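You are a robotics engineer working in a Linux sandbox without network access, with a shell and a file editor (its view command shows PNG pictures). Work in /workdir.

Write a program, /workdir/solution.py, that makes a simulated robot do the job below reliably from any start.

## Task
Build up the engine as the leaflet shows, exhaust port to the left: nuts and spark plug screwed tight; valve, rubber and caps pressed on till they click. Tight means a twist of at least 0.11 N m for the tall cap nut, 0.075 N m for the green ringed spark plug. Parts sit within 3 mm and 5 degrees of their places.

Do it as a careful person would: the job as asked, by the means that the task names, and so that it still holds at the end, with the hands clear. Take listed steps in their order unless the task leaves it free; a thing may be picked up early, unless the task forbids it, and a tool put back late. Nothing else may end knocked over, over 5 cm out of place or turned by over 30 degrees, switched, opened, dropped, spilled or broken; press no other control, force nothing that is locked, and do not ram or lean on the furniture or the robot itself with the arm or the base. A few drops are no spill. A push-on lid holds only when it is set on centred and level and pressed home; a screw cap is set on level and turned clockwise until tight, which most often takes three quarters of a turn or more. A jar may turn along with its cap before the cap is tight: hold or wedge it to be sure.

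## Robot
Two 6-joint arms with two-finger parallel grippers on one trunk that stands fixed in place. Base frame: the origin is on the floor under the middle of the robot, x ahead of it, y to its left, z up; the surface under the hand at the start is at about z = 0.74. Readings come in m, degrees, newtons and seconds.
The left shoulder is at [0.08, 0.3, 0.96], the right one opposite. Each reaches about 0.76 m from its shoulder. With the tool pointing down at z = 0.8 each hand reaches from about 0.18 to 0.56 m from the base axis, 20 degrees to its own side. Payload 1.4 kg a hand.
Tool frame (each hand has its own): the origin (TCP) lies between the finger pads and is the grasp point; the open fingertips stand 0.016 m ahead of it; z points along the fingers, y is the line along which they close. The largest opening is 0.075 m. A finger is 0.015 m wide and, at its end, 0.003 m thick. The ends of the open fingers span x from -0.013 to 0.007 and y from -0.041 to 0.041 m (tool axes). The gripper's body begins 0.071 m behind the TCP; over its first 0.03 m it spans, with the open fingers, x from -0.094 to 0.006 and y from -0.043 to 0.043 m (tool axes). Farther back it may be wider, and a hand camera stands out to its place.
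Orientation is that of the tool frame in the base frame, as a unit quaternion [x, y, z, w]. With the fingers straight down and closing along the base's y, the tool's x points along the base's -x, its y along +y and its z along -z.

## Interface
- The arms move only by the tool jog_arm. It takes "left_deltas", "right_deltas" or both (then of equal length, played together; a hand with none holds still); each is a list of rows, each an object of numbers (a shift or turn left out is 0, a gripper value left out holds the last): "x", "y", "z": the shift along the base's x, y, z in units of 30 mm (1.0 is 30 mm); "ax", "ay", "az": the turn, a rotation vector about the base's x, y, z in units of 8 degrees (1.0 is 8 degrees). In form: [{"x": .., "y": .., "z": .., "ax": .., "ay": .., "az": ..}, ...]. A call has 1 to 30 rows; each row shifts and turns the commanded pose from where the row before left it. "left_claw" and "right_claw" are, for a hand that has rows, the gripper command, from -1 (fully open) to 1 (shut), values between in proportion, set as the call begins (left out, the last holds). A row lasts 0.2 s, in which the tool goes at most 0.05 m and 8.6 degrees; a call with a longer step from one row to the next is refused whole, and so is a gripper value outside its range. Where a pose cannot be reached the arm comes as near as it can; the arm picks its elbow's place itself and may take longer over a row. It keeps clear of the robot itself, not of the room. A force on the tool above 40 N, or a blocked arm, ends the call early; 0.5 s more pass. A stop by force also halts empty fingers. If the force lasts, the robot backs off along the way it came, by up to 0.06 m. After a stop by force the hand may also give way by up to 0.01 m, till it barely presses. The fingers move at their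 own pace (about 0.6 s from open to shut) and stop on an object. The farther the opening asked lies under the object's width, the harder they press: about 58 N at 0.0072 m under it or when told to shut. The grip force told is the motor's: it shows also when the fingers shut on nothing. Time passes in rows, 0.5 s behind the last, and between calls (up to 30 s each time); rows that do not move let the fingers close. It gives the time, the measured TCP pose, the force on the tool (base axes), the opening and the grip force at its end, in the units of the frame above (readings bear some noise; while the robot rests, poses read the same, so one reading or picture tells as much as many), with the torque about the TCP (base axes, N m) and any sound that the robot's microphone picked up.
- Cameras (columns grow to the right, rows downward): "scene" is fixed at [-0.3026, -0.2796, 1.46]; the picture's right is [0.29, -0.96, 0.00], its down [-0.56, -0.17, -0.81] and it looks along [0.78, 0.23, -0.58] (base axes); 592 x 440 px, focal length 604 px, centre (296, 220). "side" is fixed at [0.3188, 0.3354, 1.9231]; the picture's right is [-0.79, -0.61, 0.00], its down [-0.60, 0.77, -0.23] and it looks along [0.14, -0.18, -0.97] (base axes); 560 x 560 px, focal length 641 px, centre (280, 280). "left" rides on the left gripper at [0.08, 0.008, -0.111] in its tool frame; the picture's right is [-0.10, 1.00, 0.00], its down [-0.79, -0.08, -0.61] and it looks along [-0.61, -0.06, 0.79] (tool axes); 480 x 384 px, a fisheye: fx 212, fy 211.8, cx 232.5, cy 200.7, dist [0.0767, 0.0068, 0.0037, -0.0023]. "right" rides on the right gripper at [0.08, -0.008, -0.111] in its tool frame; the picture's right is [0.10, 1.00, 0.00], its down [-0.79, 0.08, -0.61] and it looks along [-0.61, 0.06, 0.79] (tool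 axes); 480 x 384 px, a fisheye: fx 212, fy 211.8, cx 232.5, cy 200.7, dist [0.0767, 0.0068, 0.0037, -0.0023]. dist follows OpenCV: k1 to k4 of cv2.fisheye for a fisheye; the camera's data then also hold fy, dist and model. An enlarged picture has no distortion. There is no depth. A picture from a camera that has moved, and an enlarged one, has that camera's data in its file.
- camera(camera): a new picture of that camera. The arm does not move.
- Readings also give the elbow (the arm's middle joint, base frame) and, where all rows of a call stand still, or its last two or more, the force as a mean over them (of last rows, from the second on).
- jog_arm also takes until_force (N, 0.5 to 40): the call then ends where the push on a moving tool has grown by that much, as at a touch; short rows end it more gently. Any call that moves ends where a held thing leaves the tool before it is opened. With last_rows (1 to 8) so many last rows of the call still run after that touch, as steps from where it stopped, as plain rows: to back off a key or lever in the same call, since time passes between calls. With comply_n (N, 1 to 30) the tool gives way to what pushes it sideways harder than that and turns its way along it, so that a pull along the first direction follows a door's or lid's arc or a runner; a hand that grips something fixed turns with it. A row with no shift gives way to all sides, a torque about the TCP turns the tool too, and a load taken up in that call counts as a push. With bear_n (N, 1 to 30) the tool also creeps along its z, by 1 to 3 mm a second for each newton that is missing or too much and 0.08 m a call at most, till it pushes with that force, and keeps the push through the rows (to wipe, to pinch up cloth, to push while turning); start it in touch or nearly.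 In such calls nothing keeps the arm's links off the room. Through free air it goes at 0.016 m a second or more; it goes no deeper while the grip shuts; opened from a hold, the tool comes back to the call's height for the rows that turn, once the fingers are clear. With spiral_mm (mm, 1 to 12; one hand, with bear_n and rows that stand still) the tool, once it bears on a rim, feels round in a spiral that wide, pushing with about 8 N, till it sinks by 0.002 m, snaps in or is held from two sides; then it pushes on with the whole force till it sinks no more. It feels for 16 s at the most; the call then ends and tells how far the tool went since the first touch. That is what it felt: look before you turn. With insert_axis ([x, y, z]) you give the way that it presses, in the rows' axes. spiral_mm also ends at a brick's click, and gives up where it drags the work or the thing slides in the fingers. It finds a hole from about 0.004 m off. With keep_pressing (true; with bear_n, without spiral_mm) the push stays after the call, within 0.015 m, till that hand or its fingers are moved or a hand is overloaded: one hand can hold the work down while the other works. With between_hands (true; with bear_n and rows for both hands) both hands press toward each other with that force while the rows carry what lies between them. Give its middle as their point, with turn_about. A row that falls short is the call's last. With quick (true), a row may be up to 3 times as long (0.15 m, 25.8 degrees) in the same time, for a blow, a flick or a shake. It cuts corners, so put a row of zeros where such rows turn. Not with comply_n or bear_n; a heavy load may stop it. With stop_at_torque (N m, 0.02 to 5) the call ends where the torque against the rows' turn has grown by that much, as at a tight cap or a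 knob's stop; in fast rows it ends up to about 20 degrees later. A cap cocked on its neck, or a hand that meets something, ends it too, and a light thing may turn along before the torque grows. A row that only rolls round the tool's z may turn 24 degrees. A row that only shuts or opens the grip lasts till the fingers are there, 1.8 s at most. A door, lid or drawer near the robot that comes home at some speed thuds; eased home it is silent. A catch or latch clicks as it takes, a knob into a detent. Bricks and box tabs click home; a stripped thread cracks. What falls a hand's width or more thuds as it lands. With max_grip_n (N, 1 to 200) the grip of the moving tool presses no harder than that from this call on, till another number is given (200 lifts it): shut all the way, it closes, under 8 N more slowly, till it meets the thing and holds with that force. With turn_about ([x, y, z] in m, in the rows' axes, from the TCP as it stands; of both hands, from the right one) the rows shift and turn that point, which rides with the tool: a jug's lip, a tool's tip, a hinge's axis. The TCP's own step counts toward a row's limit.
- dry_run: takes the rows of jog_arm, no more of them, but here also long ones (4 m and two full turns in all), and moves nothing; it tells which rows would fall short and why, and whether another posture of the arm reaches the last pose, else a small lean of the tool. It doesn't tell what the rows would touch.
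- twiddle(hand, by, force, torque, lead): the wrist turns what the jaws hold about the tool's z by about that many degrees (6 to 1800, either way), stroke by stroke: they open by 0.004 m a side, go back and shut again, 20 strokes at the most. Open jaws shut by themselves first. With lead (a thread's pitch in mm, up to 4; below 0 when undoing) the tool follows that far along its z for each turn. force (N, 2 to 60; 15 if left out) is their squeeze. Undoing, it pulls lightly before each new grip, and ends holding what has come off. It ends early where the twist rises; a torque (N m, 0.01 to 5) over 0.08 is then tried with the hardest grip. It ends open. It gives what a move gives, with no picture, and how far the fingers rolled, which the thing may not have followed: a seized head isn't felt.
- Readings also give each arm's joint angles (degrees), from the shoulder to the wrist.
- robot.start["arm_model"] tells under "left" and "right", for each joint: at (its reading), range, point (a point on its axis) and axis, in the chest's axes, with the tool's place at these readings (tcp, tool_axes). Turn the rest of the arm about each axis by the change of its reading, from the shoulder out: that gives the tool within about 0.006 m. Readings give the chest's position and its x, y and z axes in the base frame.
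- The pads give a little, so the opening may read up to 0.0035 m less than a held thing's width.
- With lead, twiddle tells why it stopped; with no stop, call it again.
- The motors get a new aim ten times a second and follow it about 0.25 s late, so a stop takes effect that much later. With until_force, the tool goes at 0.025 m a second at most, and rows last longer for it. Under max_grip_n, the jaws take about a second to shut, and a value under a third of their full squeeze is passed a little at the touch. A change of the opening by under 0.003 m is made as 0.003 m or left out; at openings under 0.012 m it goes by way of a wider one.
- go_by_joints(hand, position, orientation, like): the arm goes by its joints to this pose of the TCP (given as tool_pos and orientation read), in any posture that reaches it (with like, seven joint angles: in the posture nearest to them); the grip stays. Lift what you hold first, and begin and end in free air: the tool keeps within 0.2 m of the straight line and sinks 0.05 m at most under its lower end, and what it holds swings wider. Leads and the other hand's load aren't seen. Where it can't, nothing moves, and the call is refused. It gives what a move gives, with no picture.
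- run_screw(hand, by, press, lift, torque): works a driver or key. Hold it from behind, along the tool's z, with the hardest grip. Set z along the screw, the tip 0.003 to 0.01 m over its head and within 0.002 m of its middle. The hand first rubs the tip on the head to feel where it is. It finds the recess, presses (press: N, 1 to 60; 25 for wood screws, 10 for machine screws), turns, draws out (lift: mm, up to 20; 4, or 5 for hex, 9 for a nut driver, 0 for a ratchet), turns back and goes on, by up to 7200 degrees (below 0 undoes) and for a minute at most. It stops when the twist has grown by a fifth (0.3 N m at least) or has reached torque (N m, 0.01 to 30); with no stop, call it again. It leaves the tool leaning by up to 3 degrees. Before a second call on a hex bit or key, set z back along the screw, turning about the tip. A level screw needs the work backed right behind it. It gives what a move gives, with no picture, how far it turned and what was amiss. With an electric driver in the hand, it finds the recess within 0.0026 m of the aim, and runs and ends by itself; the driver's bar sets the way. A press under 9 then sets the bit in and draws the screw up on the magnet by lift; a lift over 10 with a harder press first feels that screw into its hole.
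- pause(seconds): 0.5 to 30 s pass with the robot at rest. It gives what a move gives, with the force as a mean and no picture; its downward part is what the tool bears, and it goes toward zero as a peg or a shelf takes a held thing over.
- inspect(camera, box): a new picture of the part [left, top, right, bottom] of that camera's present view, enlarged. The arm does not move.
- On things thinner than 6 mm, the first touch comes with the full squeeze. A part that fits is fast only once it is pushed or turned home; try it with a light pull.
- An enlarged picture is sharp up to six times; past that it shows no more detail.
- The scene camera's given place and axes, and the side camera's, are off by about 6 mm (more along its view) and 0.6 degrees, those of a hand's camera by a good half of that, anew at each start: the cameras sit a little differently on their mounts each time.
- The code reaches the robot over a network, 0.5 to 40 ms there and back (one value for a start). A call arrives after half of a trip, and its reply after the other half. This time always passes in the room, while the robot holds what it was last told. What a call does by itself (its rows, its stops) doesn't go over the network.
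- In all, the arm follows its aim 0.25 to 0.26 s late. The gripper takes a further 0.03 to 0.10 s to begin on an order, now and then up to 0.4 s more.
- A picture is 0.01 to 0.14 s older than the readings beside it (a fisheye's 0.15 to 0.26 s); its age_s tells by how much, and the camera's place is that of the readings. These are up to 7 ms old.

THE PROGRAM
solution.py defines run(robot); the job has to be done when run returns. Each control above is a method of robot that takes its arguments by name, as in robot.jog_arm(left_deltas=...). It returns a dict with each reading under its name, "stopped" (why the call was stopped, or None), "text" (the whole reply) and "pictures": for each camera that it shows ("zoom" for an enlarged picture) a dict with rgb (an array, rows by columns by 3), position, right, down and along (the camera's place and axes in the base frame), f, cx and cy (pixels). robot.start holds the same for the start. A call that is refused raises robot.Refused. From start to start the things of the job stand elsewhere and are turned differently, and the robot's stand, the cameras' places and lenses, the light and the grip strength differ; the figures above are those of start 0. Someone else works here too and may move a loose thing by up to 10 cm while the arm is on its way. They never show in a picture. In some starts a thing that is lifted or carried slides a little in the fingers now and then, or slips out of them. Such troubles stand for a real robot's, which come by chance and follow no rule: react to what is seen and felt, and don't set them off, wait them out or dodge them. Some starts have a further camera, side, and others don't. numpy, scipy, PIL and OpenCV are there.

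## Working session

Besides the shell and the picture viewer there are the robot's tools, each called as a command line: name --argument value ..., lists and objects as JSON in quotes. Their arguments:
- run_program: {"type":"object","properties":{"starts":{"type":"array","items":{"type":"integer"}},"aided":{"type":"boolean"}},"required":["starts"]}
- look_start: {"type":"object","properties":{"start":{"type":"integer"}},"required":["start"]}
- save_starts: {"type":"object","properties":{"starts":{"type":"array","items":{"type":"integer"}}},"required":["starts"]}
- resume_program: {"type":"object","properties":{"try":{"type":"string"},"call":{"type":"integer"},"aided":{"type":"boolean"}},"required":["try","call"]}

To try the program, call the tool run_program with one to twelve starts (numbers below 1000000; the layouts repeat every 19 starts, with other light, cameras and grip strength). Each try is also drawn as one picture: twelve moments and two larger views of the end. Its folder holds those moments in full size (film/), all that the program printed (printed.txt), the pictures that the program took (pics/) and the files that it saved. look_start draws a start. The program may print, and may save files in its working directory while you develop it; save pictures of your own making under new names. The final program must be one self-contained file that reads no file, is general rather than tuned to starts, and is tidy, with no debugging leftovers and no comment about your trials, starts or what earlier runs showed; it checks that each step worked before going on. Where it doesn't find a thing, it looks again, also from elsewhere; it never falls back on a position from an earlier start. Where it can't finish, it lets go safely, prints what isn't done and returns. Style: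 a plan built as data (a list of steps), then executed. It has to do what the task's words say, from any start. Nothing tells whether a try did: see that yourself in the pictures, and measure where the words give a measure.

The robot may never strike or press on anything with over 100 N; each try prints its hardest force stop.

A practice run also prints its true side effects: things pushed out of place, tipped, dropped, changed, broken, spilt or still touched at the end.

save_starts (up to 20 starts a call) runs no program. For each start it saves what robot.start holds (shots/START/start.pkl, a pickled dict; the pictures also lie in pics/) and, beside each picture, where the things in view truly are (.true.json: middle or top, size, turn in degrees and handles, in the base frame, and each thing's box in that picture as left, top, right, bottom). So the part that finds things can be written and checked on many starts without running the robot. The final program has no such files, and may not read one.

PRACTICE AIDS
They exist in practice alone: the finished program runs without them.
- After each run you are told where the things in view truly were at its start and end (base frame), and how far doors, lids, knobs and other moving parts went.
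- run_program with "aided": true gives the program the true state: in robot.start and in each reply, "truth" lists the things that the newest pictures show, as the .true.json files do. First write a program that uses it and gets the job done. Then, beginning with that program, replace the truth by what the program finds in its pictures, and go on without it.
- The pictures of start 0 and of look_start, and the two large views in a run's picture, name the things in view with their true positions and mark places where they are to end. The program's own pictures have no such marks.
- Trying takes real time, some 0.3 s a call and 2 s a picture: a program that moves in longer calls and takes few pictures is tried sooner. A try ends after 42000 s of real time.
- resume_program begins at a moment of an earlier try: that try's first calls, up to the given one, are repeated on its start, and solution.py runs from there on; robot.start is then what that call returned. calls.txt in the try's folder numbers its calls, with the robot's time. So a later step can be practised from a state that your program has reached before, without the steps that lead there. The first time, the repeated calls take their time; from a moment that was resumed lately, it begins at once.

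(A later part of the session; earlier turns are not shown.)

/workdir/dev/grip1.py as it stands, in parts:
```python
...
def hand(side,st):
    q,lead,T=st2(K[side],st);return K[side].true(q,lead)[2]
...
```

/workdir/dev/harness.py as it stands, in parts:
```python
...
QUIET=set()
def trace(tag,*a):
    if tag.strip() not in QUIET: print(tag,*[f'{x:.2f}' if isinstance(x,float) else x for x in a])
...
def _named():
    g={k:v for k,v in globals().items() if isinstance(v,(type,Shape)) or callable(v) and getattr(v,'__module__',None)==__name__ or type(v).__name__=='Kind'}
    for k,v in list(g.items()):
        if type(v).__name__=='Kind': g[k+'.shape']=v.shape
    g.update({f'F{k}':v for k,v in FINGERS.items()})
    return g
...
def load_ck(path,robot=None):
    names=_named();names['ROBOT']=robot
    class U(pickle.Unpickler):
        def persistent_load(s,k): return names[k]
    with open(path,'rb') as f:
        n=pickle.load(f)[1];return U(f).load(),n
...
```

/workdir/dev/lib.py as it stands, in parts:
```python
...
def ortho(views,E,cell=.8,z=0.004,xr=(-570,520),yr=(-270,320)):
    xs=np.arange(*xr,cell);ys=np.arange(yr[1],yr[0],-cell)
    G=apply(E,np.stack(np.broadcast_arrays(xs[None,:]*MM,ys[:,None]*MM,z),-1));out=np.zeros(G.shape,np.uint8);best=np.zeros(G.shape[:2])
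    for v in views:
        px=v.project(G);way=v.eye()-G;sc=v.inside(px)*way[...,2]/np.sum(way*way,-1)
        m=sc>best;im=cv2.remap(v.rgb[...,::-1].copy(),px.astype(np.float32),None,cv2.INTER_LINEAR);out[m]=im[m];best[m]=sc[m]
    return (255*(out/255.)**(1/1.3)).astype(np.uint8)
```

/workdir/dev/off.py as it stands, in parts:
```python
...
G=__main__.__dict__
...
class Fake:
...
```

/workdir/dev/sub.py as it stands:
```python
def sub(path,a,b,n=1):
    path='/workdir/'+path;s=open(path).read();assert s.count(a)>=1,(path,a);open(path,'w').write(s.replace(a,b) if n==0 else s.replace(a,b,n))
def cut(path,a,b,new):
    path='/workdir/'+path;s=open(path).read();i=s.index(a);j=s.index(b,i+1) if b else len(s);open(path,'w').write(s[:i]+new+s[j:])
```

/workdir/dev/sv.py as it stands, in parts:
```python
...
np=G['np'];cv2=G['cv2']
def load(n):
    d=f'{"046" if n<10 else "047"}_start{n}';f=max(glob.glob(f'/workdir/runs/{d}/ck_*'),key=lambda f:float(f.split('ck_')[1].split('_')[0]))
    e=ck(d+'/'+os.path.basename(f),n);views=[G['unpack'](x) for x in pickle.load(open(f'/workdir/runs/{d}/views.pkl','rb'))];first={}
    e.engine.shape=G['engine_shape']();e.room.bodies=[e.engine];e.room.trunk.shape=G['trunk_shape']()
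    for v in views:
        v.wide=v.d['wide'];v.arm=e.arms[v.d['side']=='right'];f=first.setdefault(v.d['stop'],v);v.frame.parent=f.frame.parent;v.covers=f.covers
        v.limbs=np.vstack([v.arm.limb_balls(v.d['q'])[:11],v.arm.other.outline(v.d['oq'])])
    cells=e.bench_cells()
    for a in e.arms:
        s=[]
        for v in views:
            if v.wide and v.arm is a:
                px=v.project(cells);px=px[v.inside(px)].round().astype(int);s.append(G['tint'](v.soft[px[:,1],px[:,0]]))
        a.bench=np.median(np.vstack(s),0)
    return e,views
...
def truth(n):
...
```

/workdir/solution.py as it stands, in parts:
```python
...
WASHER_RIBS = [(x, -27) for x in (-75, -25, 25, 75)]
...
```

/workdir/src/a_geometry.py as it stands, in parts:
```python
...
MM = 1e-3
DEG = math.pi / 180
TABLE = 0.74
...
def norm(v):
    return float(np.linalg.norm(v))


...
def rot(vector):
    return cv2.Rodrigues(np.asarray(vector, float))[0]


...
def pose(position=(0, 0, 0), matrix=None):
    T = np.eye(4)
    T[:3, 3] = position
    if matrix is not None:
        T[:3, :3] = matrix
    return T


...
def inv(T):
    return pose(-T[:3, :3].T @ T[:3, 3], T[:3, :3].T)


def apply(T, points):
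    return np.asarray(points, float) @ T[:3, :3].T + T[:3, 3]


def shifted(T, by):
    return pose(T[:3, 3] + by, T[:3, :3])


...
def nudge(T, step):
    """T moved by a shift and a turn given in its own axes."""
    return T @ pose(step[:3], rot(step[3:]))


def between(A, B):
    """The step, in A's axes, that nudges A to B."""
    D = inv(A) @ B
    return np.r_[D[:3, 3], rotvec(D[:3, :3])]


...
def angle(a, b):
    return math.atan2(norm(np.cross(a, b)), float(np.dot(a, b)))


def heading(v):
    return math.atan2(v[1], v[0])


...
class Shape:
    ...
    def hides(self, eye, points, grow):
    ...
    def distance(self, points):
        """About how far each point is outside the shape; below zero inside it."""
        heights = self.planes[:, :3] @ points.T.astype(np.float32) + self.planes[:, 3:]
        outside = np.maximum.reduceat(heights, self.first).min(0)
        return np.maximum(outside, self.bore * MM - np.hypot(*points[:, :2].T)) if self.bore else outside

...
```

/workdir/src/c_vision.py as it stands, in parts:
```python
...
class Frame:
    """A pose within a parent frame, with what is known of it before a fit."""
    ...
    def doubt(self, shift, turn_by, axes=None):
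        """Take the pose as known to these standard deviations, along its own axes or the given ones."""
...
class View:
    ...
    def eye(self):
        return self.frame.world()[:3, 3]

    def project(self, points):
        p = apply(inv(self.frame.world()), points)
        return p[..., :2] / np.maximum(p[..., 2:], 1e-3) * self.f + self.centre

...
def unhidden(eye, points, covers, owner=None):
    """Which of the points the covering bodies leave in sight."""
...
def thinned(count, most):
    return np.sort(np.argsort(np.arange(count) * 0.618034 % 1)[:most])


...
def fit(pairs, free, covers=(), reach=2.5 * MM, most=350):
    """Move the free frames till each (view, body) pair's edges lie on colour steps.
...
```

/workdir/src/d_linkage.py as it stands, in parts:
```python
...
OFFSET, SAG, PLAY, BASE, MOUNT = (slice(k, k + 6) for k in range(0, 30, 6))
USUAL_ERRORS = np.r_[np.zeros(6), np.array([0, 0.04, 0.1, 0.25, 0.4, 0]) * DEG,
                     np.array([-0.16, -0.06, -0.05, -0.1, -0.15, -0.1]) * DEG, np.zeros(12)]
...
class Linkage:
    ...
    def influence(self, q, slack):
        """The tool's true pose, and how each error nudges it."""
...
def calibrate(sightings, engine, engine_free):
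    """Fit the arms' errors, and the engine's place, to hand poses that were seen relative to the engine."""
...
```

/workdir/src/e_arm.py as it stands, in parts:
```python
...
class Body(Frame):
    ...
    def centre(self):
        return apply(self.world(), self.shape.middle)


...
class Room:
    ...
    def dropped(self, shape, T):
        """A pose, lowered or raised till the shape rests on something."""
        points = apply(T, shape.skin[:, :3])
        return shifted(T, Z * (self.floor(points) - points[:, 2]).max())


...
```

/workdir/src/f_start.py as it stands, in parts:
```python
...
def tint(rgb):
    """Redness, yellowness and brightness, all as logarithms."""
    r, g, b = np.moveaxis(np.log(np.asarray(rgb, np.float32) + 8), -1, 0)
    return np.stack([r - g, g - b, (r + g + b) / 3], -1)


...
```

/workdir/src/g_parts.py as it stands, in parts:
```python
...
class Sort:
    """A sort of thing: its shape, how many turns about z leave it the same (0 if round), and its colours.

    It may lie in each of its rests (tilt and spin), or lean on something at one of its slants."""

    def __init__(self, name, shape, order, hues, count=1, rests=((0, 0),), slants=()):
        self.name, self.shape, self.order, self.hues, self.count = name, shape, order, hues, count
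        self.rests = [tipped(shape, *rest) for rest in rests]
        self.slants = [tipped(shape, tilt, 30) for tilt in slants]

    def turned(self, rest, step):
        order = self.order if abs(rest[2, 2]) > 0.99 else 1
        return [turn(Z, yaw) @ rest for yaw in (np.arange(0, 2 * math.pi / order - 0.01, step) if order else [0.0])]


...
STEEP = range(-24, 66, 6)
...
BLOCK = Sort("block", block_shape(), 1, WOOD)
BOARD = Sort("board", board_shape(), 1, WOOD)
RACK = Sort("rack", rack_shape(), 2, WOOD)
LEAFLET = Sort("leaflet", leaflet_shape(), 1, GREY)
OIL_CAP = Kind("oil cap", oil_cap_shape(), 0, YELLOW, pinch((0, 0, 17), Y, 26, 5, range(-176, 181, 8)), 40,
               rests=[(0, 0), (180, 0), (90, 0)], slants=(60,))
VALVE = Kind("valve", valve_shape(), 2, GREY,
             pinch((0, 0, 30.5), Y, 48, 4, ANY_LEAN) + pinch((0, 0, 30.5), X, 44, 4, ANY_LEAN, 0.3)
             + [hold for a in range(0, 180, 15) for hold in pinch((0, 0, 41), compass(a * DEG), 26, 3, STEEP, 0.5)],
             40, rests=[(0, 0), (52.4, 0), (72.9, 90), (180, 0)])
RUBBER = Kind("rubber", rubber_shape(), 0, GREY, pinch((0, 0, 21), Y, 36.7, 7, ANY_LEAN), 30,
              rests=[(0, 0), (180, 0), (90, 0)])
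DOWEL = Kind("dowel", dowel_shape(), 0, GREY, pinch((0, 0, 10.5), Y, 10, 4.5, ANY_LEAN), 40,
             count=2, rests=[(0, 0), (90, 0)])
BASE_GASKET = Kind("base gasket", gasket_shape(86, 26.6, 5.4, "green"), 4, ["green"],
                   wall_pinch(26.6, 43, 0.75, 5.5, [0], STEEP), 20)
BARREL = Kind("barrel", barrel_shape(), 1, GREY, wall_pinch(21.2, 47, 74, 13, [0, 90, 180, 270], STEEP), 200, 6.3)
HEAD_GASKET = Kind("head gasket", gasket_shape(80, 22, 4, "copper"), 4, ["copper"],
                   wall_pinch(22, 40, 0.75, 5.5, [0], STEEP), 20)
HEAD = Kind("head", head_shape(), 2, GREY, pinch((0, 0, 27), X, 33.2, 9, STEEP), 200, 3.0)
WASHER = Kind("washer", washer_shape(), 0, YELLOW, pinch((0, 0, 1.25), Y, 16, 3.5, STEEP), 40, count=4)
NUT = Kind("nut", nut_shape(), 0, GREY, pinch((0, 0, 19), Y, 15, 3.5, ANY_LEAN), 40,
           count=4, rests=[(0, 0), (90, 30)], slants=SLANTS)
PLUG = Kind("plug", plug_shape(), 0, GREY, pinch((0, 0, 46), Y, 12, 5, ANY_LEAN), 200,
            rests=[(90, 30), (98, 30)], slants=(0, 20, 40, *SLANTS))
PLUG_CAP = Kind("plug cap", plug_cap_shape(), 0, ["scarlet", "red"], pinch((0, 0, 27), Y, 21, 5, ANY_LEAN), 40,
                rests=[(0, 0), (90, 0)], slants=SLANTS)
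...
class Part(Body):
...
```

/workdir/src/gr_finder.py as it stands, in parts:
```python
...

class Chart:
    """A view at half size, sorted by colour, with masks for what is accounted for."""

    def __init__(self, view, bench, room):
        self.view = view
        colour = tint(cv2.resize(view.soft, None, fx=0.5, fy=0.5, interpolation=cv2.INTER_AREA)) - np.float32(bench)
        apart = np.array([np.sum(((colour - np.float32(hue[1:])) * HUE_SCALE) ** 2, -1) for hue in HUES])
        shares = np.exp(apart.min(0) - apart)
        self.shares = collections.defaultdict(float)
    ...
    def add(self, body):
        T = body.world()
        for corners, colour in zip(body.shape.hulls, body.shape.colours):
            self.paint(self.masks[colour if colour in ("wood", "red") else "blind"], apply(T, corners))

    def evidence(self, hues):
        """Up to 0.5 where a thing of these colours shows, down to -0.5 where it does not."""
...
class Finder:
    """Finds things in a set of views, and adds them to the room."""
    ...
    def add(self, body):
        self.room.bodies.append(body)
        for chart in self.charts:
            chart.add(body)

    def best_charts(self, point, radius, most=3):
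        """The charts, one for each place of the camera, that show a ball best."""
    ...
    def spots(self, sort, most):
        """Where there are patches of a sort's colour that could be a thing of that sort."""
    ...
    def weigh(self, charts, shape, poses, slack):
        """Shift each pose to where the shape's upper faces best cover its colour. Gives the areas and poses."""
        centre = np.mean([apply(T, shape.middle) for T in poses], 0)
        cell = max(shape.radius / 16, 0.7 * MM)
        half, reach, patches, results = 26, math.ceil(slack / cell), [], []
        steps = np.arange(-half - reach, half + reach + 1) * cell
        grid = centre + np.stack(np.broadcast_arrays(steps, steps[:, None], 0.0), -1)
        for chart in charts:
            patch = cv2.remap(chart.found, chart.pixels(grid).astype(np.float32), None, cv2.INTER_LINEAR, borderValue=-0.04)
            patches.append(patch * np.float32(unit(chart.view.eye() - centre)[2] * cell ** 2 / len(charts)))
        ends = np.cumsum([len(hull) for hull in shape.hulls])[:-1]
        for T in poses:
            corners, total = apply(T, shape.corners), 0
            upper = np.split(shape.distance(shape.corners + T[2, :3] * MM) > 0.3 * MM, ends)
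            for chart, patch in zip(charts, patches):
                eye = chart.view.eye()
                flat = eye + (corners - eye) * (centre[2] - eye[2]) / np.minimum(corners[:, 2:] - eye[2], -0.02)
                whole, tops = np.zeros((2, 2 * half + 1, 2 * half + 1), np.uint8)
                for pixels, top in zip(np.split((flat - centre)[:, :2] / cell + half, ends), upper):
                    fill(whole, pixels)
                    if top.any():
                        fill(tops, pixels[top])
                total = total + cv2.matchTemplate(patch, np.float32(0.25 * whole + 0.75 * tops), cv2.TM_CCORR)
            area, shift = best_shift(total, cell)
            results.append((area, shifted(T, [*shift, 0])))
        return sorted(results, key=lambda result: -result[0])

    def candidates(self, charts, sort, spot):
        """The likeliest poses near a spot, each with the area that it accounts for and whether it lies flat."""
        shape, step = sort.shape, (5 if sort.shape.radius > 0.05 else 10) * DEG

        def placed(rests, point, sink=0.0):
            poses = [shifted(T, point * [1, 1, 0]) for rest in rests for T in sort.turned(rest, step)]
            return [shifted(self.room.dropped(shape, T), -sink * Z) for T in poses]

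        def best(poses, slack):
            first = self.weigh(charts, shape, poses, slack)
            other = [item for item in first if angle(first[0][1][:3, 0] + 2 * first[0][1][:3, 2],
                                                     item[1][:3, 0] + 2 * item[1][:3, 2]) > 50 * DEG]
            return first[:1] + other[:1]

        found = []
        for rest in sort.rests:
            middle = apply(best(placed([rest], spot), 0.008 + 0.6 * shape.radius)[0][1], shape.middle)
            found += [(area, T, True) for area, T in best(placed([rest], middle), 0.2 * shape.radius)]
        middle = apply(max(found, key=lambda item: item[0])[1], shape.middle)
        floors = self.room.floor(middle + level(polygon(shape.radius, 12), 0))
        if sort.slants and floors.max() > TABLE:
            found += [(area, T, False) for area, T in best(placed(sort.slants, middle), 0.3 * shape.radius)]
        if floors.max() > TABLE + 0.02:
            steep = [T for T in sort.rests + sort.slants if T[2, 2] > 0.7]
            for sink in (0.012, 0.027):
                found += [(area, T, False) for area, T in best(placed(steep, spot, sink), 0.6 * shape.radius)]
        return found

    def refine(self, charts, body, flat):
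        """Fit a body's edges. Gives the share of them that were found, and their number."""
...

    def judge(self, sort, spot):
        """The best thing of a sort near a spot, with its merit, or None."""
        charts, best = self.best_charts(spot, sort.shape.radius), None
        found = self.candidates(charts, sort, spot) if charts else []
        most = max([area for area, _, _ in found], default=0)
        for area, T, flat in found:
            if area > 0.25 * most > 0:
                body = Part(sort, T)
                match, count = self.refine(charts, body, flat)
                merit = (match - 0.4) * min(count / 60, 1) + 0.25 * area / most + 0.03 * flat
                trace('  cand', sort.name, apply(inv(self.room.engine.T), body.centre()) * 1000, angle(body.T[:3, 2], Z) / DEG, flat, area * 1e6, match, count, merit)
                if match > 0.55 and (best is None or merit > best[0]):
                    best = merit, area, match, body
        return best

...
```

View /tmp/a.png

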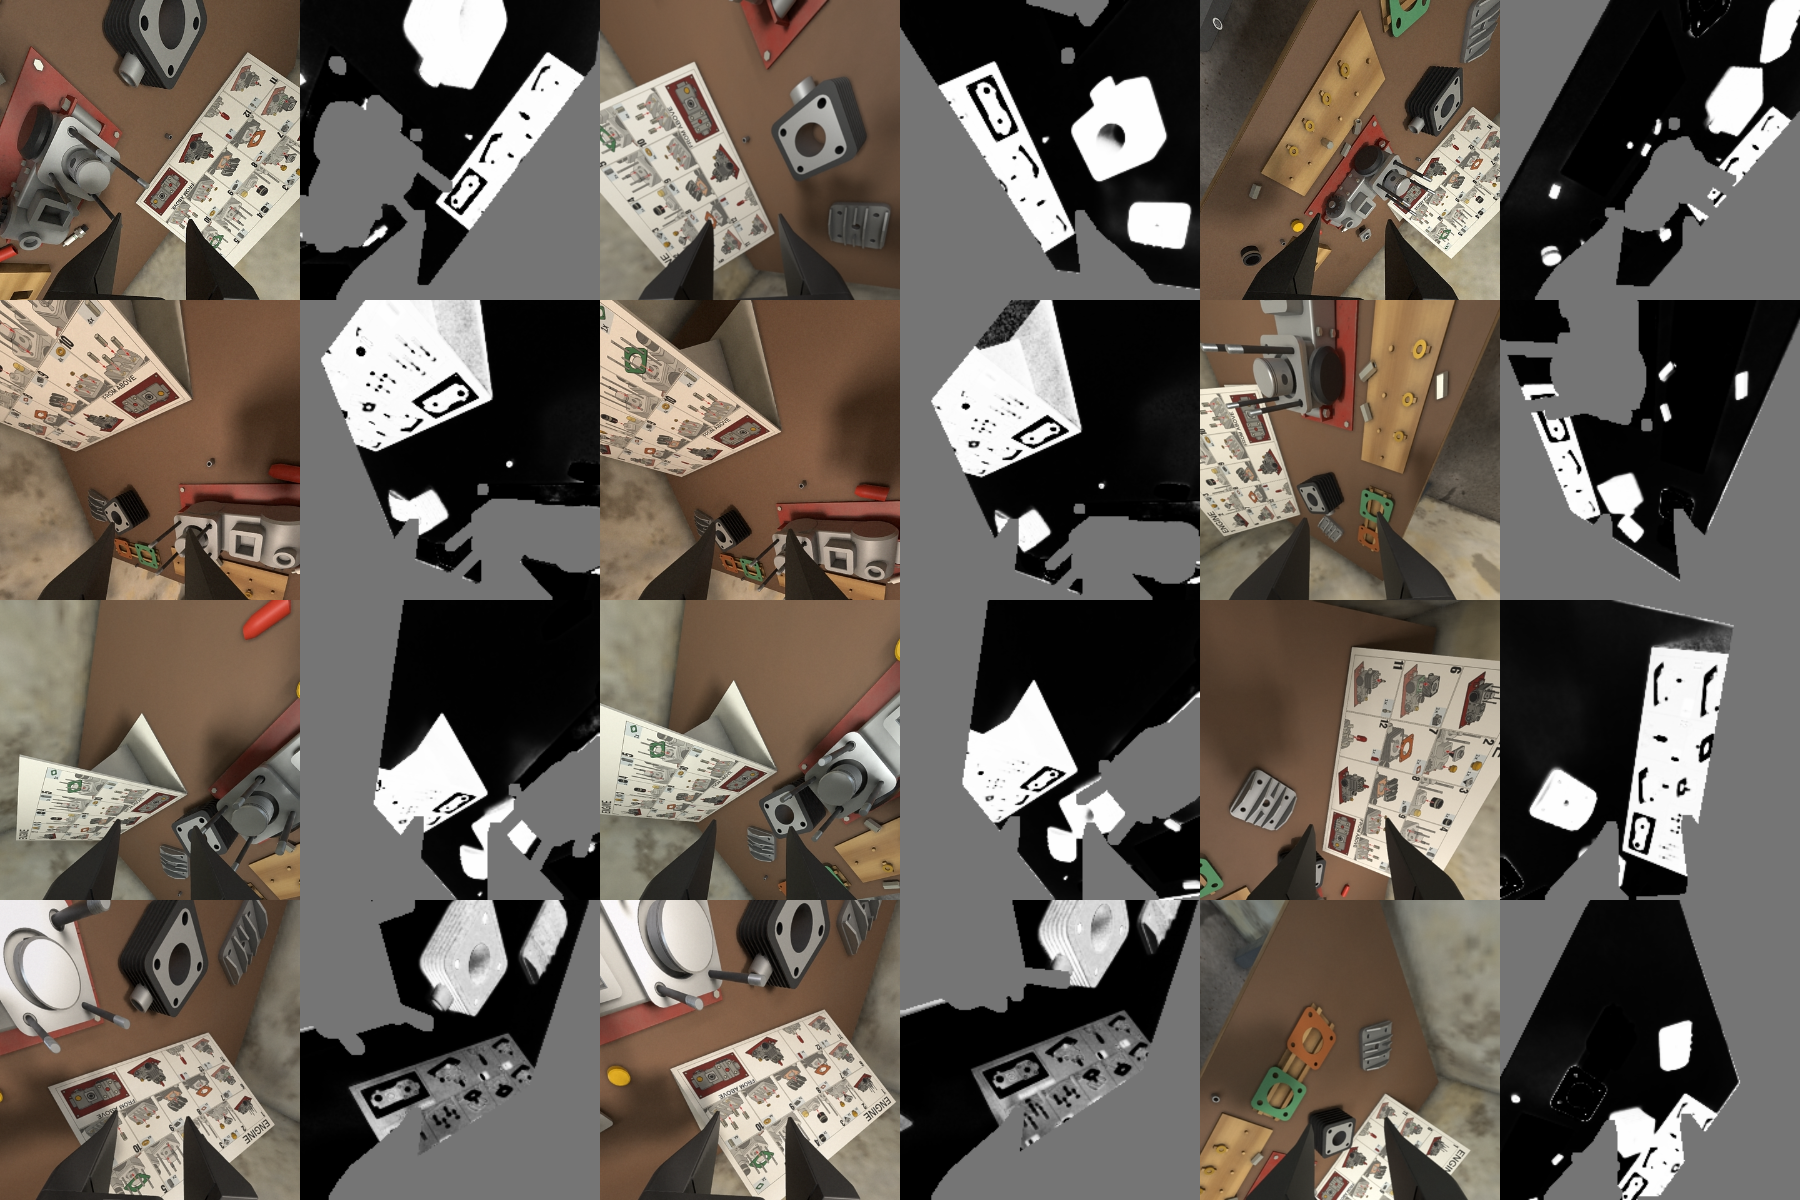

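```bash
cd /workdir/dev; python3 - <<'E'
from sub import *
F='src/gr_finder.py'
sub(F,'''class Chart:''','''def bench_tint(views, cells):
    """The commonest colour that these views show at points of the bench."""
    samples = []
    for view in views:
        shown = cells[view.inside(view.project(cells))]
        columns, rows = view.project(shown[unhidden(view.eye(), shown, view.covers)]).astype(int).T
        samples.append(tint(view.soft[rows, columns]))
    samples = np.vstack(samples)
    samples = samples[thinned(len(samples), 1500)]
    alike = np.linalg.norm(samples[:, None, :2] - samples[:, :2], axis=2) < 0.06
    warm = samples[:, :2].sum(1) > np.quantile(samples[:, :2].sum(1), 0.1) + 0.15
    return np.median(samples[alike[np.argmax(alike.sum(1) * (0.3 + warm))]], axis=0)


class Chart:''')
sub(F,'''        centre = np.mean([apply(T, shape.middle) for T in poses], 0)
''','''        centre = np.mean([apply(T, shape.middle) for T in poses], 0)
        centre[2] = min(centre[2], TABLE + 0.045)
''')
sub(F,'''            return [shifted(self.room.dropped(shape, T), -sink * Z) for T in poses]''','''            return [shifted(self.room.dropped(shape, T), (sort.lift - sink) * Z) for T in poses]''')
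sub(F,'''            middle = apply(best(placed([rest], spot), 0.008 + 0.6 * shape.radius)[0][1], shape.middle)
            found += [(area, T, True) for area, T in best(placed([rest], middle), 0.2 * shape.radius)]
''','''            middle = spot
            for slack in (0.008 + 0.6 * shape.radius, 0.3 * shape.radius)[:1 + (shape.radius > 0.1)]:
                middle = apply(best(placed([rest], middle), slack)[0][1], shape.middle)
            for sink in {0.0, sort.lift}:
                found += [(area, T, True) for area, T in best(placed([rest], middle, sink), 0.2 * shape.radius)]
''')
cut(F,'    def judge(',None,'''    def judge(self, sort, spot, hint=None):
        """The best thing of a sort near a spot or a hinted pose, with its merit, or None."""
        charts, best = self.best_charts(spot, sort.shape.radius), None
        if not charts:
            return None
        found = self.candidates(charts, sort, spot) if hint is None else [(1.0, hint, True)]
        most, full = max(area for area, _, _ in found), 0.25 * np.prod(np.sort(sort.shape.high - sort.shape.low)[1:])
        for area, T, flat in found:
            if area > 0.25 * most > 0:
                body = Part(sort, T)
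                match, count = self.refine(charts, body, flat)
                merit = 0.5 + (match - 0.5) * min(count / 50, 1) + 0.15 * min(area / full, 1) + 0.03 * flat
                trace('  cand', sort.name, apply(inv(self.room.engine.T), body.centre()) * 1000, angle(body.T[:3, 2], Z) / DEG, flat, area / full, match, count, merit)
                if merit > 0.72 and (best is None or merit > best[0]):
                    best = merit, body
        return best

    def find(self, wanted, hints=()):
        """Look for things of sorts that share their colours; the list names a sort once for each thing.

        Hints are pairs of a sort and a pose at which it is likely to be."""
        wanted, found = list(wanted), []
        for chart in self.charts:
            chart.found = chart.evidence(wanted[0].hues)
        results = [self.judge(sort, apply(T, sort.shape.middle), T) for sort, T in hints if sort in wanted]
        results += [self.judge(sort, spot) for sort in dict.fromkeys(wanted)
                    for spot in self.spots(sort, 2 + 2 * len(wanted))]
        for merit, body in sorted(filter(None, results), key=lambda result: -result[0]):
            inside = apply(body.T, (body.shape.skin[:, :3] + body.shape.middle) / 2)
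            clash = any(np.mean(other.shape.distance(apply(inv(other.T), inside)) < 0) > 0.05 for other in found)
            take = body.kind in wanted and not clash
            body.merit = merit
            if not clash: trace(' found', body.name, apply(inv(self.room.engine.T), body.centre()) * 1000, angle(body.T[:3, 2], Z) / DEG, merit, take)
            if take:
                wanted.remove(body.kind)
                found.append(body)
                self.add(body)
        return found

    def align(self, bodies):
        """Make the places of the camera agree with each other on the big things."""
        engine = self.room.engine
        pairs = [(chart.view, body) for body in [engine] + bodies
                 for chart in self.best_charts(body.centre(), 0.7 * body.shape.radius, len(self.hands))]
        free = [hand.doubt(1.5 * MM, 0.25 * DEG) for hand in self.hands]
        for body in bodies:
            body.T = pose((*body.T[:2, 3], TABLE), rot(Z * heading(body.T[:3, 0])))
            free.append(body.doubt((0.003, 0.003, 1e-5), (1e-5, 1e-5, 0.02)))
        trace('align', np.array(fit(pairs, free, self.room.bodies, 4 * MM, 250))[:, 0])
''')
P='src/g_parts.py'
sub(P,'''at one of its slants."""

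    def __init__(self, name, shape, order, hues, count=1, rests=((0, 0),), slants=()):
        self.name, self.shape, self.order, self.hues, self.count = name, shape, order, hues, count
''','''at one of its slants. With a lift,
    it may lie that much higher, on something that it hides."""

    def __init__(self, name, shape, order, hues, count=1, rests=((0, 0),), slants=(), lift=0.0):
        self.name, self.shape, self.order, self.hues, self.count, self.lift = name, shape, order, hues, count, lift
''')
sub(P,'[0], STEEP), 20)','[0], STEEP), 20, lift=0.014)',0)
sub('dev/sv.py','''        s=[]
        for v in views:
            if v.wide and v.arm is a:
                px=v.project(cells);px=px[v.inside(px)].round().astype(int);s.append(G['tint'](v.soft[px[:,1],px[:,0]]))
        a.bench=np.median(np.vstack(s),0)''','''        own=[v for v in views if v.arm is a]
        if own: a.bench=G['bench_tint'](own,cells)''')
E
cat > t28.py <<'E'
from sv import *
import sys,time
def survey(n,verbose=False):
    e,V=load(n)
    if not verbose: QUIET.update(['found','align'])
    QUIET.add('cand')
    t0=time.time();F=Finder(e.room,V);out=[]
    out+=F.find([BLOCK,BOARD]);hints=[(WASHER,b.T@pose((x*MM,y*MM,.015))) for b in out if b.kind is BOARD for x,y in WASHER_RIBS]
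    for g in ([BASE_GASKET],[HEAD_GASKET],[RACK],[BARREL,HEAD],[LEAFLET]): out+=F.find(g)
    F.align([b for b in out if not b.kind.lift])
    for g in ([OIL_CAP]+[WASHER]*4,[PLUG_CAP],[VALVE,RUBBER,PLUG],[NUT]*4+[DOWEL]*2): out+=F.find(g,hints)
    miss=[k.name for k in (BLOCK,BOARD,RACK,LEAFLET,OIL_CAP,VALVE,RUBBER,DOWEL,BASE_GASKET,BARREL,HEAD_GASKET,HEAD,WASHER,NUT,PLUG,PLUG_CAP) if sum(b.kind is k for b in out)<k.count]
    bad=[]
    for t in truth(n):
        c=[b for b in out if b.name==t['name']]
        if not c: continue
        b=min(c,key=lambda b:norm(b.centre()-t['centre']));d=norm(b.centre()-t['centre'])*1000;ti=angle(b.T[:3,2],Z)/DEG
        if d>7 or (abs(ti-t['tilt'])>5 and t['name']!='dowel'): bad.append(f"{b.name} {d:.0f}mm tilt {ti:.0f}/{t['tilt']}")
    print(n,'t %.0f'%(time.time()-t0),'missing',miss,'bad',bad,'low',[(b.name,round(b.merit,2)) for b in out if b.merit<.88],flush=True)
    im=ortho([v for v in V if not v.wide],e.engine.T,cell=1.1)
    for b in out:
        for h in b.shape.hulls[:3]:
            p=apply(inv(e.engine.T)@b.T,h)*1000;cv2.polylines(im,[cv2.convexHull(np.c_[(p[:,0]+570)/1.1,(320-p[:,1])/1.1].astype(np.int32))],True,(0,255,0),1)
    cv2.putText(im,str(n),(5,20),0,.7,(0,255,255),2);cv2.imwrite(f'/tmp/s{n}.png',im)
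    e.found=out;os.makedirs('/workdir/dev/sur',exist_ok=True);os.chdir('/workdir/dev/sur')
    names={id(v):k for k,v in _named().items()};names[id(ROBOT)]='ROBOT'
    class P(pickle.Pickler):
        def persistent_id(s,o): return names.get(id(o))
    with open(f'{n}.pkl','wb') as f: pickle.dump((0,0),f);P(f).dump(e)
for n in map(int,sys.argv[1:]): survey(n,len(sys.argv)==2)
E
sed -i "s/type(v).__name__=='Kind'/type(v).__name__ in('Kind','Sort')/g" harness.py
python3 t28.py 9 2>&1 | cut -c1-150;  (python3 t28.py 0 2 4 6 8 10 12 14 16 18 > /tmp/o1 2>&1 & python3 t28.py 1 3 5 7 11 13 15 17 > /tmp/o2 2>&1; wait); cat /tmp/o1 /tmp/o2 | sed 's/np.float64//g' | cut -c1-250
```

```text
 found board [   9.75 -154.88    7.52] 0.13 1.12 True
 found block [332.27   9.8   15.03] 0.61 1.03 True
 found base gasket [-212.46 -166.72    7.65] 0.27 1.11 True
 found head gasket [-330.88 -138.84   14.84] 0.12 1.11 True
 found barrel [-193.08   20.66   37.38] 0.30 1.10 True
 found head [-389.67   20.64   16.56] 0.13 1.07 True
 found leaflet [-174.71  304.06  131.74] 0.23 1.07 True
 found leaflet [-184.12  308.98  133.05] 0.50 0.98 False
align [0.93 0.93 0.95 0.96 0.88 0.92 0.8  0.82 0.88 0.78]
 found washer [ -15.24 -181.7    16.34] 0.46 1.16 True
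 found washer [  34.77 -181.65   16.24] 0.21 1.16 True
 found washer [ -65.2  -181.73   16.15] 0.32 1.15 True
 found washer [  84.82 -181.58   15.92] 0.25 1.15 True
 found oil cap [221.27 -80.11  11.99] 0.18 1.13 True
 found washer [-166.39 -159.5     1.95] 0.05 0.87 False
 found washer [-174.88 -193.2     1.83] 0.40 0.78 False
 found washer [-367.4  -105.4     3.79] 0.05 0.74 False
 found plug cap [232.81 -16.33  10.48] 89.73 1.15 True
 found rubber [ 328.91 -137.28   15.35] 0.11 1.12 True
 found valve [163.9  180.65  22.  ] 0.04 1.11 True
 found plug [162.3   97.11   9.72] 90.24 1.00 True
 found dowel [-141.75  171.37    7.28] 1.16 1.13 True
 found dowel [279.83 -82.24   7.73] 1.58 1.11 True
 found nut [ 13.88 -85.37   7.21] 89.38 1.11 True
 found nut [ 185.41 -196.68    6.59] 90.49 1.06 True
 found nut [-33.78 -98.46  11.58] 66.10 0.99 True
 found nut [  35.13 -140.16   21.56] 0.81 0.94 True
 found dowel [ 34.53 383.98   5.63] 87.91 0.93 False
 found dowel [166.78 -25.36  10.77] 88.63 0.89 False
 found nut [ 28.91 377.93   7.29] 87.67 0.83 False
 found dowel [167.04 -25.37   9.96] 91.00 0.83 False
 found nut [167.57 -26.43  16.84] 1.64 0.82 False
9 t 32 missing ['rack'] bad ['base gasket 10mm tilt 0/0', 'dowel 8mm tilt 1/0', 'dowel 8mm tilt 2/0', 'nut 4mm tilt 66/115', 'plug cap 8mm tilt 90/90'
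0 t 29 missing ['rack'] bad ['head gasket 13mm tilt 0/0', 'barrel 17mm tilt 0/0', 'nut 3mm tilt 53/127'] low [('leaflet', (0.86)), ('valve', (0.75))]
2 t 38 missing ['rack', 'plug'] bad ['base gasket 9mm tilt 0/0', 'head gasket 13mm tilt 1/0', 'barrel 32mm tilt 0/0', 'head 10mm tilt 0/0', 'dowel 18mm tilt 1/0', 'washer 11mm tilt 1/0', 'washer 11mm tilt 0/0', 'washer 12mm tilt 1/0', 'washer 13mm ti
4 t 27 missing ['rack'] bad ['base gasket 15mm tilt 0/0', 'head gasket 18mm tilt 1/0', 'barrel 15mm tilt 0/0', 'head 19mm tilt 0/0', 'dowel 14mm tilt 0/0', 'dowel 11mm tilt 1/0', 'washer 13mm tilt 0/0', 'washer 12mm tilt 0/0', 'washer 11mm tilt 1/0',
6 t 29 missing [] bad ['base gasket 18mm tilt 0/0', 'head gasket 18mm tilt 0/0', 'barrel 9mm tilt 0/0', 'head 13mm tilt 0/0', 'washer 9mm tilt 0/0', 'washer 8mm tilt 0/0', 'washer 8mm tilt 0/0', 'washer 7mm tilt 0/0', 'nut 55mm tilt 0/0', 'nut 8mm ti
8 t 35 missing ['rack'] bad ['barrel 8mm tilt 0/0', 'dowel 11mm tilt 1/0', 'washer 8mm tilt 0/0', 'washer 51mm tilt 0/0', 'washer 10mm tilt 0/0', 'washer 9mm tilt 1/0', 'nut 7mm tilt 90/90', 'nut 7mm tilt 90/90', 'nut 9mm tilt 90/90', 'nut 9mm tilt 9
10 t 35 missing ['rack'] bad ['base gasket 18mm tilt 0/0', 'head gasket 23mm tilt 0/0', 'barrel 26mm tilt 0/0', 'head 28mm tilt 0/0', 'dowel 21mm tilt 1/0', 'dowel 18mm tilt 0/0', 'washer 13mm tilt 0/0', 'washer 12mm tilt 0/0', 'washer 11mm tilt 0/0'
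12 t 35 missing ['rack'] bad ['head gasket 10mm tilt 0/0', 'barrel 25mm tilt 0/0', 'dowel 9mm tilt 1/0', 'washer 7mm tilt 0/0', 'washer 8mm tilt 0/0', 'washer 9mm tilt 1/0', 'washer 9mm tilt 0/0', 'nut 7mm tilt 69/75', 'nut 8mm tilt 90/90', 'nut 9mm 
14 t 29 missing ['rack'] bad ['barrel 17mm tilt 0/0', 'head 8mm tilt 0/0', 'dowel 11mm tilt 0/0'] low []
16 t 36 missing ['rack', 'plug'] bad ['base gasket 19mm tilt 0/0', 'head gasket 16mm tilt 0/0', 'barrel 20mm tilt 0/0', 'head 15mm tilt 0/0', 'dowel 210mm tilt 91/0', 'dowel 20mm tilt 1/0', 'washer 22mm tilt 1/0', 'washer 23mm tilt 1/0', 'washer 25mm
18 t 36 missing ['rack'] bad ['base gasket 16mm tilt 1/0', 'head gasket 15mm tilt 1/0', 'barrel 14mm tilt 0/0', 'head 12mm tilt 0/0', 'dowel 172mm tilt 90/0', 'dowel 7mm tilt 1/0', 'washer 18mm tilt 1/0', 'washer 19mm tilt 1/0', 'washer 41mm tilt 1/0
1 t 36 missing ['rack'] bad ['dowel 8mm tilt 1/0', 'dowel 10mm tilt 1/0', 'washer 8mm tilt 0/0', 'washer 8mm tilt 0/0', 'washer 7mm tilt 0/0', 'nut 8mm tilt 90/90', 'nut 9mm tilt 90/90', 'nut 7mm tilt 0/0', 'plug 8mm tilt 89/87', 'plug cap 11mm tilt 
3 t 30 missing ['rack'] bad ['base gasket 32mm tilt 1/0', 'head gasket 38mm tilt 1/0', 'barrel 29mm tilt 0/0', 'head 36mm tilt 0/0', 'dowel 29mm tilt 1/0', 'dowel 26mm tilt 1/0', 'washer 19mm tilt 0/0', 'washer 17mm tilt 0/0', 'washer 14mm tilt 1/0',
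5 t 25 missing ['rack'] bad ['base gasket 20mm tilt 0/0', 'head gasket 24mm tilt 0/0', 'barrel 20mm tilt 0/0', 'head 23mm tilt 0/0', 'dowel 19mm tilt 1/0', 'washer 12mm tilt 0/0', 'washer 12mm tilt 1/0', 'washer 10mm tilt 0/0', 'washer 9mm tilt 0/0',
7 t 27 missing ['rack'] bad ['base gasket 14mm tilt 0/0', 'head gasket 23mm tilt 0/0', 'barrel 235mm tilt 0/0', 'head 20mm tilt 0/0', 'dowel 79mm tilt 1/0', 'dowel 13mm tilt 1/0', 'washer 12mm tilt 1/0', 'washer 12mm tilt 1/0', 'washer 11mm tilt 1/0'
11 t 30 missing ['rack'] bad ['base gasket 15mm tilt 1/0', 'head gasket 15mm tilt 1/0', 'barrel 12mm tilt 0/0', 'head 11mm tilt 0/0', 'dowel 10mm tilt 2/0', 'dowel 10mm tilt 1/0', 'washer 10mm tilt 1/0', 'washer 10mm tilt 0/0', 'washer 10mm tilt 0/0'
13 t 34 missing ['rack'] bad ['base gasket 9mm tilt 0/0', 'head gasket 9mm tilt 0/0', 'nut 3mm tilt 69/112'] low []
15 t 35 missing [] bad ['base gasket 12mm tilt 1/0', 'head gasket 17mm tilt 0/0', 'barrel 11mm tilt 0/0', 'head 19mm tilt 0/0', 'dowel 9mm tilt 0/0', 'dowel 7mm tilt 1/0', 'nut 10mm tilt 89/90', 'plug cap 8mm tilt 90/90'] low [('rack', (0.84))]
17 t 30 missing ['rack'] bad ['base gasket 16mm tilt 0/0', 'head gasket 19mm tilt 0/0', 'head 19mm tilt 0/0', 'dowel 13mm tilt 1/0', 'dowel 14mm tilt 1/0', 'washer 12mm tilt 0/0', 'washer 11mm tilt 0/0', 'washer 11mm tilt 0/0', 'washer 11mm tilt 0/0'
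```

```bash
cd /workdir/dev; cat > t30.py <<'E'
from sv import *
def got(n):
    G['ROBOT']=Fake(n);return load_ck(f'/workdir/dev/sur/{n}.pkl',G['ROBOT'])[0]
def compare(n,e,verbose=True):
    out=e.found;T=truth(n);M=np.eye(4)
    for it in range(4):
        A=[];B=[]
        for t in T:
            c=[b for b in out if b.name==t['name']]
            if c and t['name'] not in('barrel','plug'):
                b=min(c,key=lambda b:norm(apply(M,b.centre())-t['centre']))
                if norm(apply(M,b.centre())-t['centre'])<[.05,.03,.012,.008][it]: A.append(b.centre()[:2]@[1,1j]);B.append(np.array(t['centre'][:2])@[1,1j])
        A=np.array(A);B=np.array(B);r=np.sum((B-B.mean())*np.conj(A-A.mean()));r/=abs(r);s=B.mean()-r*A.mean();M=pose((s.real,s.imag,0),rot(Z*np.angle(r)))
    bad=[]
    for t in T:
        c=[b for b in out if b.name==t['name']]
        if not c: continue
        b=min(c,key=lambda b:norm(apply(M,b.centre())-t['centre']));d=norm(apply(M,b.centre())-t['centre'])*1000;ti=angle(b.T[:3,2],Z)/DEG
        if d>(12 if b.name=='barrel' else 4) or (abs(ti-t['tilt'])>5): bad.append(f"{b.name} {d:.0f}mm {ti:.0f}/{t['tilt']}")
    print(n,'gauge %.1f deg'%(np.angle(r)/DEG),(apply(M,e.engine.T[:3,3])-e.engine.T[:3,3])[:2]*1000,'j1',np.array([a.linkage.errors[0]/DEG for a in e.arms]),'miss',[k.name for k in (BLOCK,BOARD,RACK,LEAFLET,OIL_CAP,VALVE,RUBBER,DOWEL,BASE_GASKET,BARREL,HEAD_GASKET,HEAD,WASHER,NUT,PLUG,PLUG_CAP) if sum(b.kind is k for b in out)<k.count],bad,'low',[(b.name,float(round(b.merit,2))) for b in out if b.merit<.88])
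if __name__=='__main__':
    for n in range(19): compare(n,got(n))
E
python3 t30.py | cut -c1-250
```

```text
0 gauge 0.0 deg [-0.99  3.26] j1 [-0.07  0.07] miss ['rack'] ['head gasket 13mm 0/0', 'barrel 13mm 0/0', 'nut 2mm 53/127'] low [('leaflet', 0.86), ('valve', 0.75)]
1 gauge 0.7 deg [3.71 6.23] j1 [-1.46 -0.02] miss ['rack'] ['base gasket 5mm 0/0', 'washer 4mm 0/0'] low [('base gasket', 0.86), ('nut', 0.75)]
2 gauge 1.0 deg [11.    7.14] j1 [-1.56 -0.31] miss ['rack', 'plug'] ['head gasket 13mm 1/0', 'barrel 22mm 0/0', 'nut 194mm 90/90'] low [('head gasket', 0.82), ('nut', 0.87)]
3 gauge 2.8 deg [ 1.59 21.49] j1 [-2.15 -3.57] miss ['rack'] ['base gasket 12mm 1/0', 'head gasket 14mm 1/0'] low [('plug', 0.81)]
4 gauge -1.1 deg [  5.9  -10.91] j1 [1.35 0.87] miss ['rack'] ['base gasket 12mm 0/0', 'head gasket 13mm 1/0', 'nut 59mm 0/90'] low [('nut', 0.86), ('nut', 0.8)]
5 gauge 1.9 deg [ 2.93 15.44] j1 [-2.03 -3.21] miss ['rack'] ['base gasket 10mm 0/0', 'head gasket 11mm 0/0', 'nut 130mm 90/90'] low [('nut', 0.78)]
6 gauge 0.6 deg [-1.91  9.53] j1 [-0.52 -0.3 ] miss [] ['base gasket 12mm 0/0', 'head gasket 12mm 0/0', 'nut 50mm 0/0'] low [('rack', 0.72), ('nut', 0.84), ('nut', 0.77)]
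7 gauge -1.0 deg [  1.54 -12.25] j1 [1.26 2.24] miss ['rack'] ['base gasket 5mm 0/0', 'head gasket 12mm 0/0', 'barrel 248mm 0/0', 'head 7mm 0/0', 'dowel 87mm 1/0', 'washer 5mm 1/0', 'washer 6mm 1/0', 'nut 6mm 89/90', 'nut 1mm 84/90', 'plug 13mm 89/90
8 gauge -0.9 deg [-8.31 -4.12] j1 [1.93 1.28] miss ['rack'] ['washer 49mm 0/0', 'plug 2mm 93/98'] low [('oil cap', 0.86)]
9 gauge 0.9 deg [2.2  5.14] j1 [-0.89 -1.06] miss ['rack'] ['base gasket 8mm 0/0', 'nut 1mm 66/115'] low []
10 gauge -2.1 deg [  8.67 -14.68] j1 [2.72 1.7 ] miss ['rack'] [] low []
11 gauge 0.8 deg [7.74 8.76] j1 [ 0.13 -0.73] miss ['rack'] ['base gasket 11mm 1/0', 'head gasket 12mm 1/0', 'plug 14mm 2/0'] low []
12 gauge 0.5 deg [8.13 0.58] j1 [-0.76 -0.59] miss ['rack'] ['head gasket 7mm 0/0', 'barrel 19mm 0/0', 'nut 3mm 69/75'] low []
13 gauge 0.3 deg [2.06 1.93] j1 [-0.11 -0.46] miss ['rack'] ['base gasket 9mm 0/0', 'head gasket 9mm 0/0', 'nut 2mm 69/112'] low []
14 gauge -0.6 deg [ 0.74 -4.29] j1 [0.6  0.59] miss ['rack'] ['barrel 22mm 0/0'] low []
15 gauge -1.4 deg [-0.34 -8.63] j1 [1.5  1.05] miss [] ['head gasket 5mm 0/0'] low [('rack', 0.84)]
16 gauge 1.3 deg [23.02  3.5 ] j1 [-1.75 -1.27] miss ['rack', 'plug'] ['dowel 210mm 91/0'] low []
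17 gauge -1.3 deg [ -8.84 -12.64] j1 [0.91 0.38] miss ['rack'] ['base gasket 13mm 0/0', 'head gasket 13mm 0/0', 'barrel 16mm 0/0', 'nut 1mm 107/72'] low []
18 gauge 0.5 deg [-8.75 -3.37] j1 [-0.03 -0.26] miss ['rack'] ['base gasket 5mm 1/0', 'barrel 22mm 0/0', 'dowel 162mm 90/0', 'washer 17mm 1/0', 'washer 18mm 1/0', 'washer 34mm 1/0', 'washer 7mm 0/0', 'nut 141mm 89/90', 'nut 196mm 89/90'] low [('board
```

```bash
cd /workdir/dev; sed -i 's/^    print(n,.gauge/    if not verbose: return M\n&/' t30.py; cat > t31.py <<'E'
from t30 import *
ES=[got(n) for n in range(19)];TR=[compare(n,e,False)@e.engine.T for n,e in enumerate(ES)]
def recal(e,T,free):
    eng=Frame(T)
    for a in e.arms: a.linkage.errors=USUAL_ERRORS.copy()
    for k in range(2): calibrate(e.sightings,eng,free)
    res=np.array([between(nudge(l.influence(q,s)[0],l.errors[MOUNT]),eng.T@seen) for l,q,s,seen,sp in e.sightings])
    return eng.T,res
if __name__=='__main__':
    E=[];R=[]
    for e,T in zip(ES,TR):
        R.append(recal(e,T,False)[1]);E+=[a.linkage.errors.copy() for a in e.arms]
    E=np.array(E);print('res',np.vstack(R).std(0)*np.repeat([1000,1/DEG],3))
    for nm,s,u in (('off',OFFSET,1/DEG),('sag',SAG,1/DEG),('play',PLAY,1/DEG),('base',BASE,np.repeat([1000,1/DEG],3)),('mount',MOUNT,np.repeat([1000,1/DEG],3))):
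        print(nm,'L mean',E[::2,s].mean(0)*u,'R mean',E[1::2,s].mean(0)*u,'sd',E[:,s].std(0)*u)
    print((E[:,OFFSET]/DEG)[:16])
    print(np.array([[heading(T[:3,0])/DEG,*T[:2,3]*1000] for T in TR]).T)
E
python3 t31.py
```

```text
Traceback (most recent call last):
  File "/workdir/dev/t31.py", line 2, in <module>
    ES=[got(n) for n in range(19)];TR=[compare(n,e,False)@e.engine.T for n,e in enumerate(ES)]
        ~~~^^^
  File "/workdir/dev/t30.py", line 3, in got
    G['ROBOT']=Fake(n);return load_ck(f'/workdir/dev/sur/{n}.pkl',G['ROBOT'])[0]
                              ^^^^^^^
NameError: name 'load_ck' is not defined
```

```bash
cd /workdir/dev; sed -i "s/^if __name__=='__main__':/if sys.argv[0]=='t30.py':/" t30.py; sed -i "s/^from t30 import \*/from sv import *\nexec(open('t30.py').read())/" t31.py; python3 t31.py
```

```text
res [0.79 0.53 0.39 0.08 0.09 0.07]
off L mean [ 0.12  0.03 -0.63  0.47 -0.01  0.12] R mean [-0.2   0.24 -0.48  0.58 -0.12 -1.25] sd [0.7  0.91 0.97 2.41 1.41 2.25]
sag L mean [ 0.    0.04  0.1   0.25  0.45 -0.  ] R mean [ 0.    0.03  0.1   0.2   0.43 -0.  ] sd [0.   0.03 0.03 0.12 0.22 0.  ]
play L mean [-0.12 -0.11 -0.05 -0.09 -0.14 -0.13] R mean [-0.15 -0.08 -0.05 -0.07 -0.13 -0.12] sd [0.04 0.03 0.03 0.03 0.04 0.03]
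base L mean [ 0.65 -0.31  0.48  0.16 -0.49  0.  ] R mean [ 1.42  0.19  0.26 -0.26 -0.51 -0.  ] sd [5.15 2.33 1.17 0.4  0.52 0.  ]
mount L mean [ 0.12 -0.15 -0.06  0.01 -0.06  0.02] R mean [ 0.11  0.07 -0.02 -0.02 -0.04 -0.01] sd [0.3  0.25 0.23 0.09 0.07 0.03]
[[ 0.04 -0.06  0.3  -1.08 -0.11 -2.18]
 [ 0.23  0.6  -0.42 -0.33  0.99 -2.46]
 [-0.73  0.05 -0.4   0.   -2.42  0.21]
 [ 0.45 -0.06 -0.61  1.27  1.71 -3.27]
 [-0.4  -0.14 -0.05  0.21 -2.07  2.06]
 [ 0.57  0.79 -0.45  2.42  1.97  0.79]
 [ 0.01 -1.32  0.52 -3.28  1.53 -1.75]
 [-0.9   0.04 -0.75  3.38 -1.44 -0.68]
 [ 0.83  0.87 -1.48  2.62 -0.17  2.95]
 [-0.41  0.51 -0.91  0.06 -0.19 -1.98]
 [-0.61 -1.35  0.55 -2.83 -0.37  2.11]
 [-1.58  1.44 -1.01  2.6  -2.7  -5.58]
 [-0.   -1.06  0.71 -2.08  0.94 -1.81]
 [ 0.5  -0.7  -0.12  0.08  1.52 -5.02]
 [ 0.37  1.24 -1.49  1.04 -1.37 -0.52]
 [ 1.14 -1.44  2.34 -3.98 -0.31 -0.88]]
[[-135.08  -89.77  -89.92 -135.3  -135.3  -135.18 -135.03 -134.57  -89.82  -90.    -90.15 -135.26  -90.19  -90.02 -134.78 -135.24  -90.   -135.07  -89.31]
 [ 494.79  388.3   540.02  495.31  531.82  530.72  495.07  503.42  490.45  490.05  490.5   495.12  389.96  440.16  494.99  458.94  440.    495.45  486.91]
 [ -56.19  -88.11 -139.66  -57.64  -93.24  -92.66 -126.8   -57.05  -90.3   -89.92    9.89  -56.66  258.45  -40.48 -127.66  -92.91  -40.47  -57.07    9.38]]
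```

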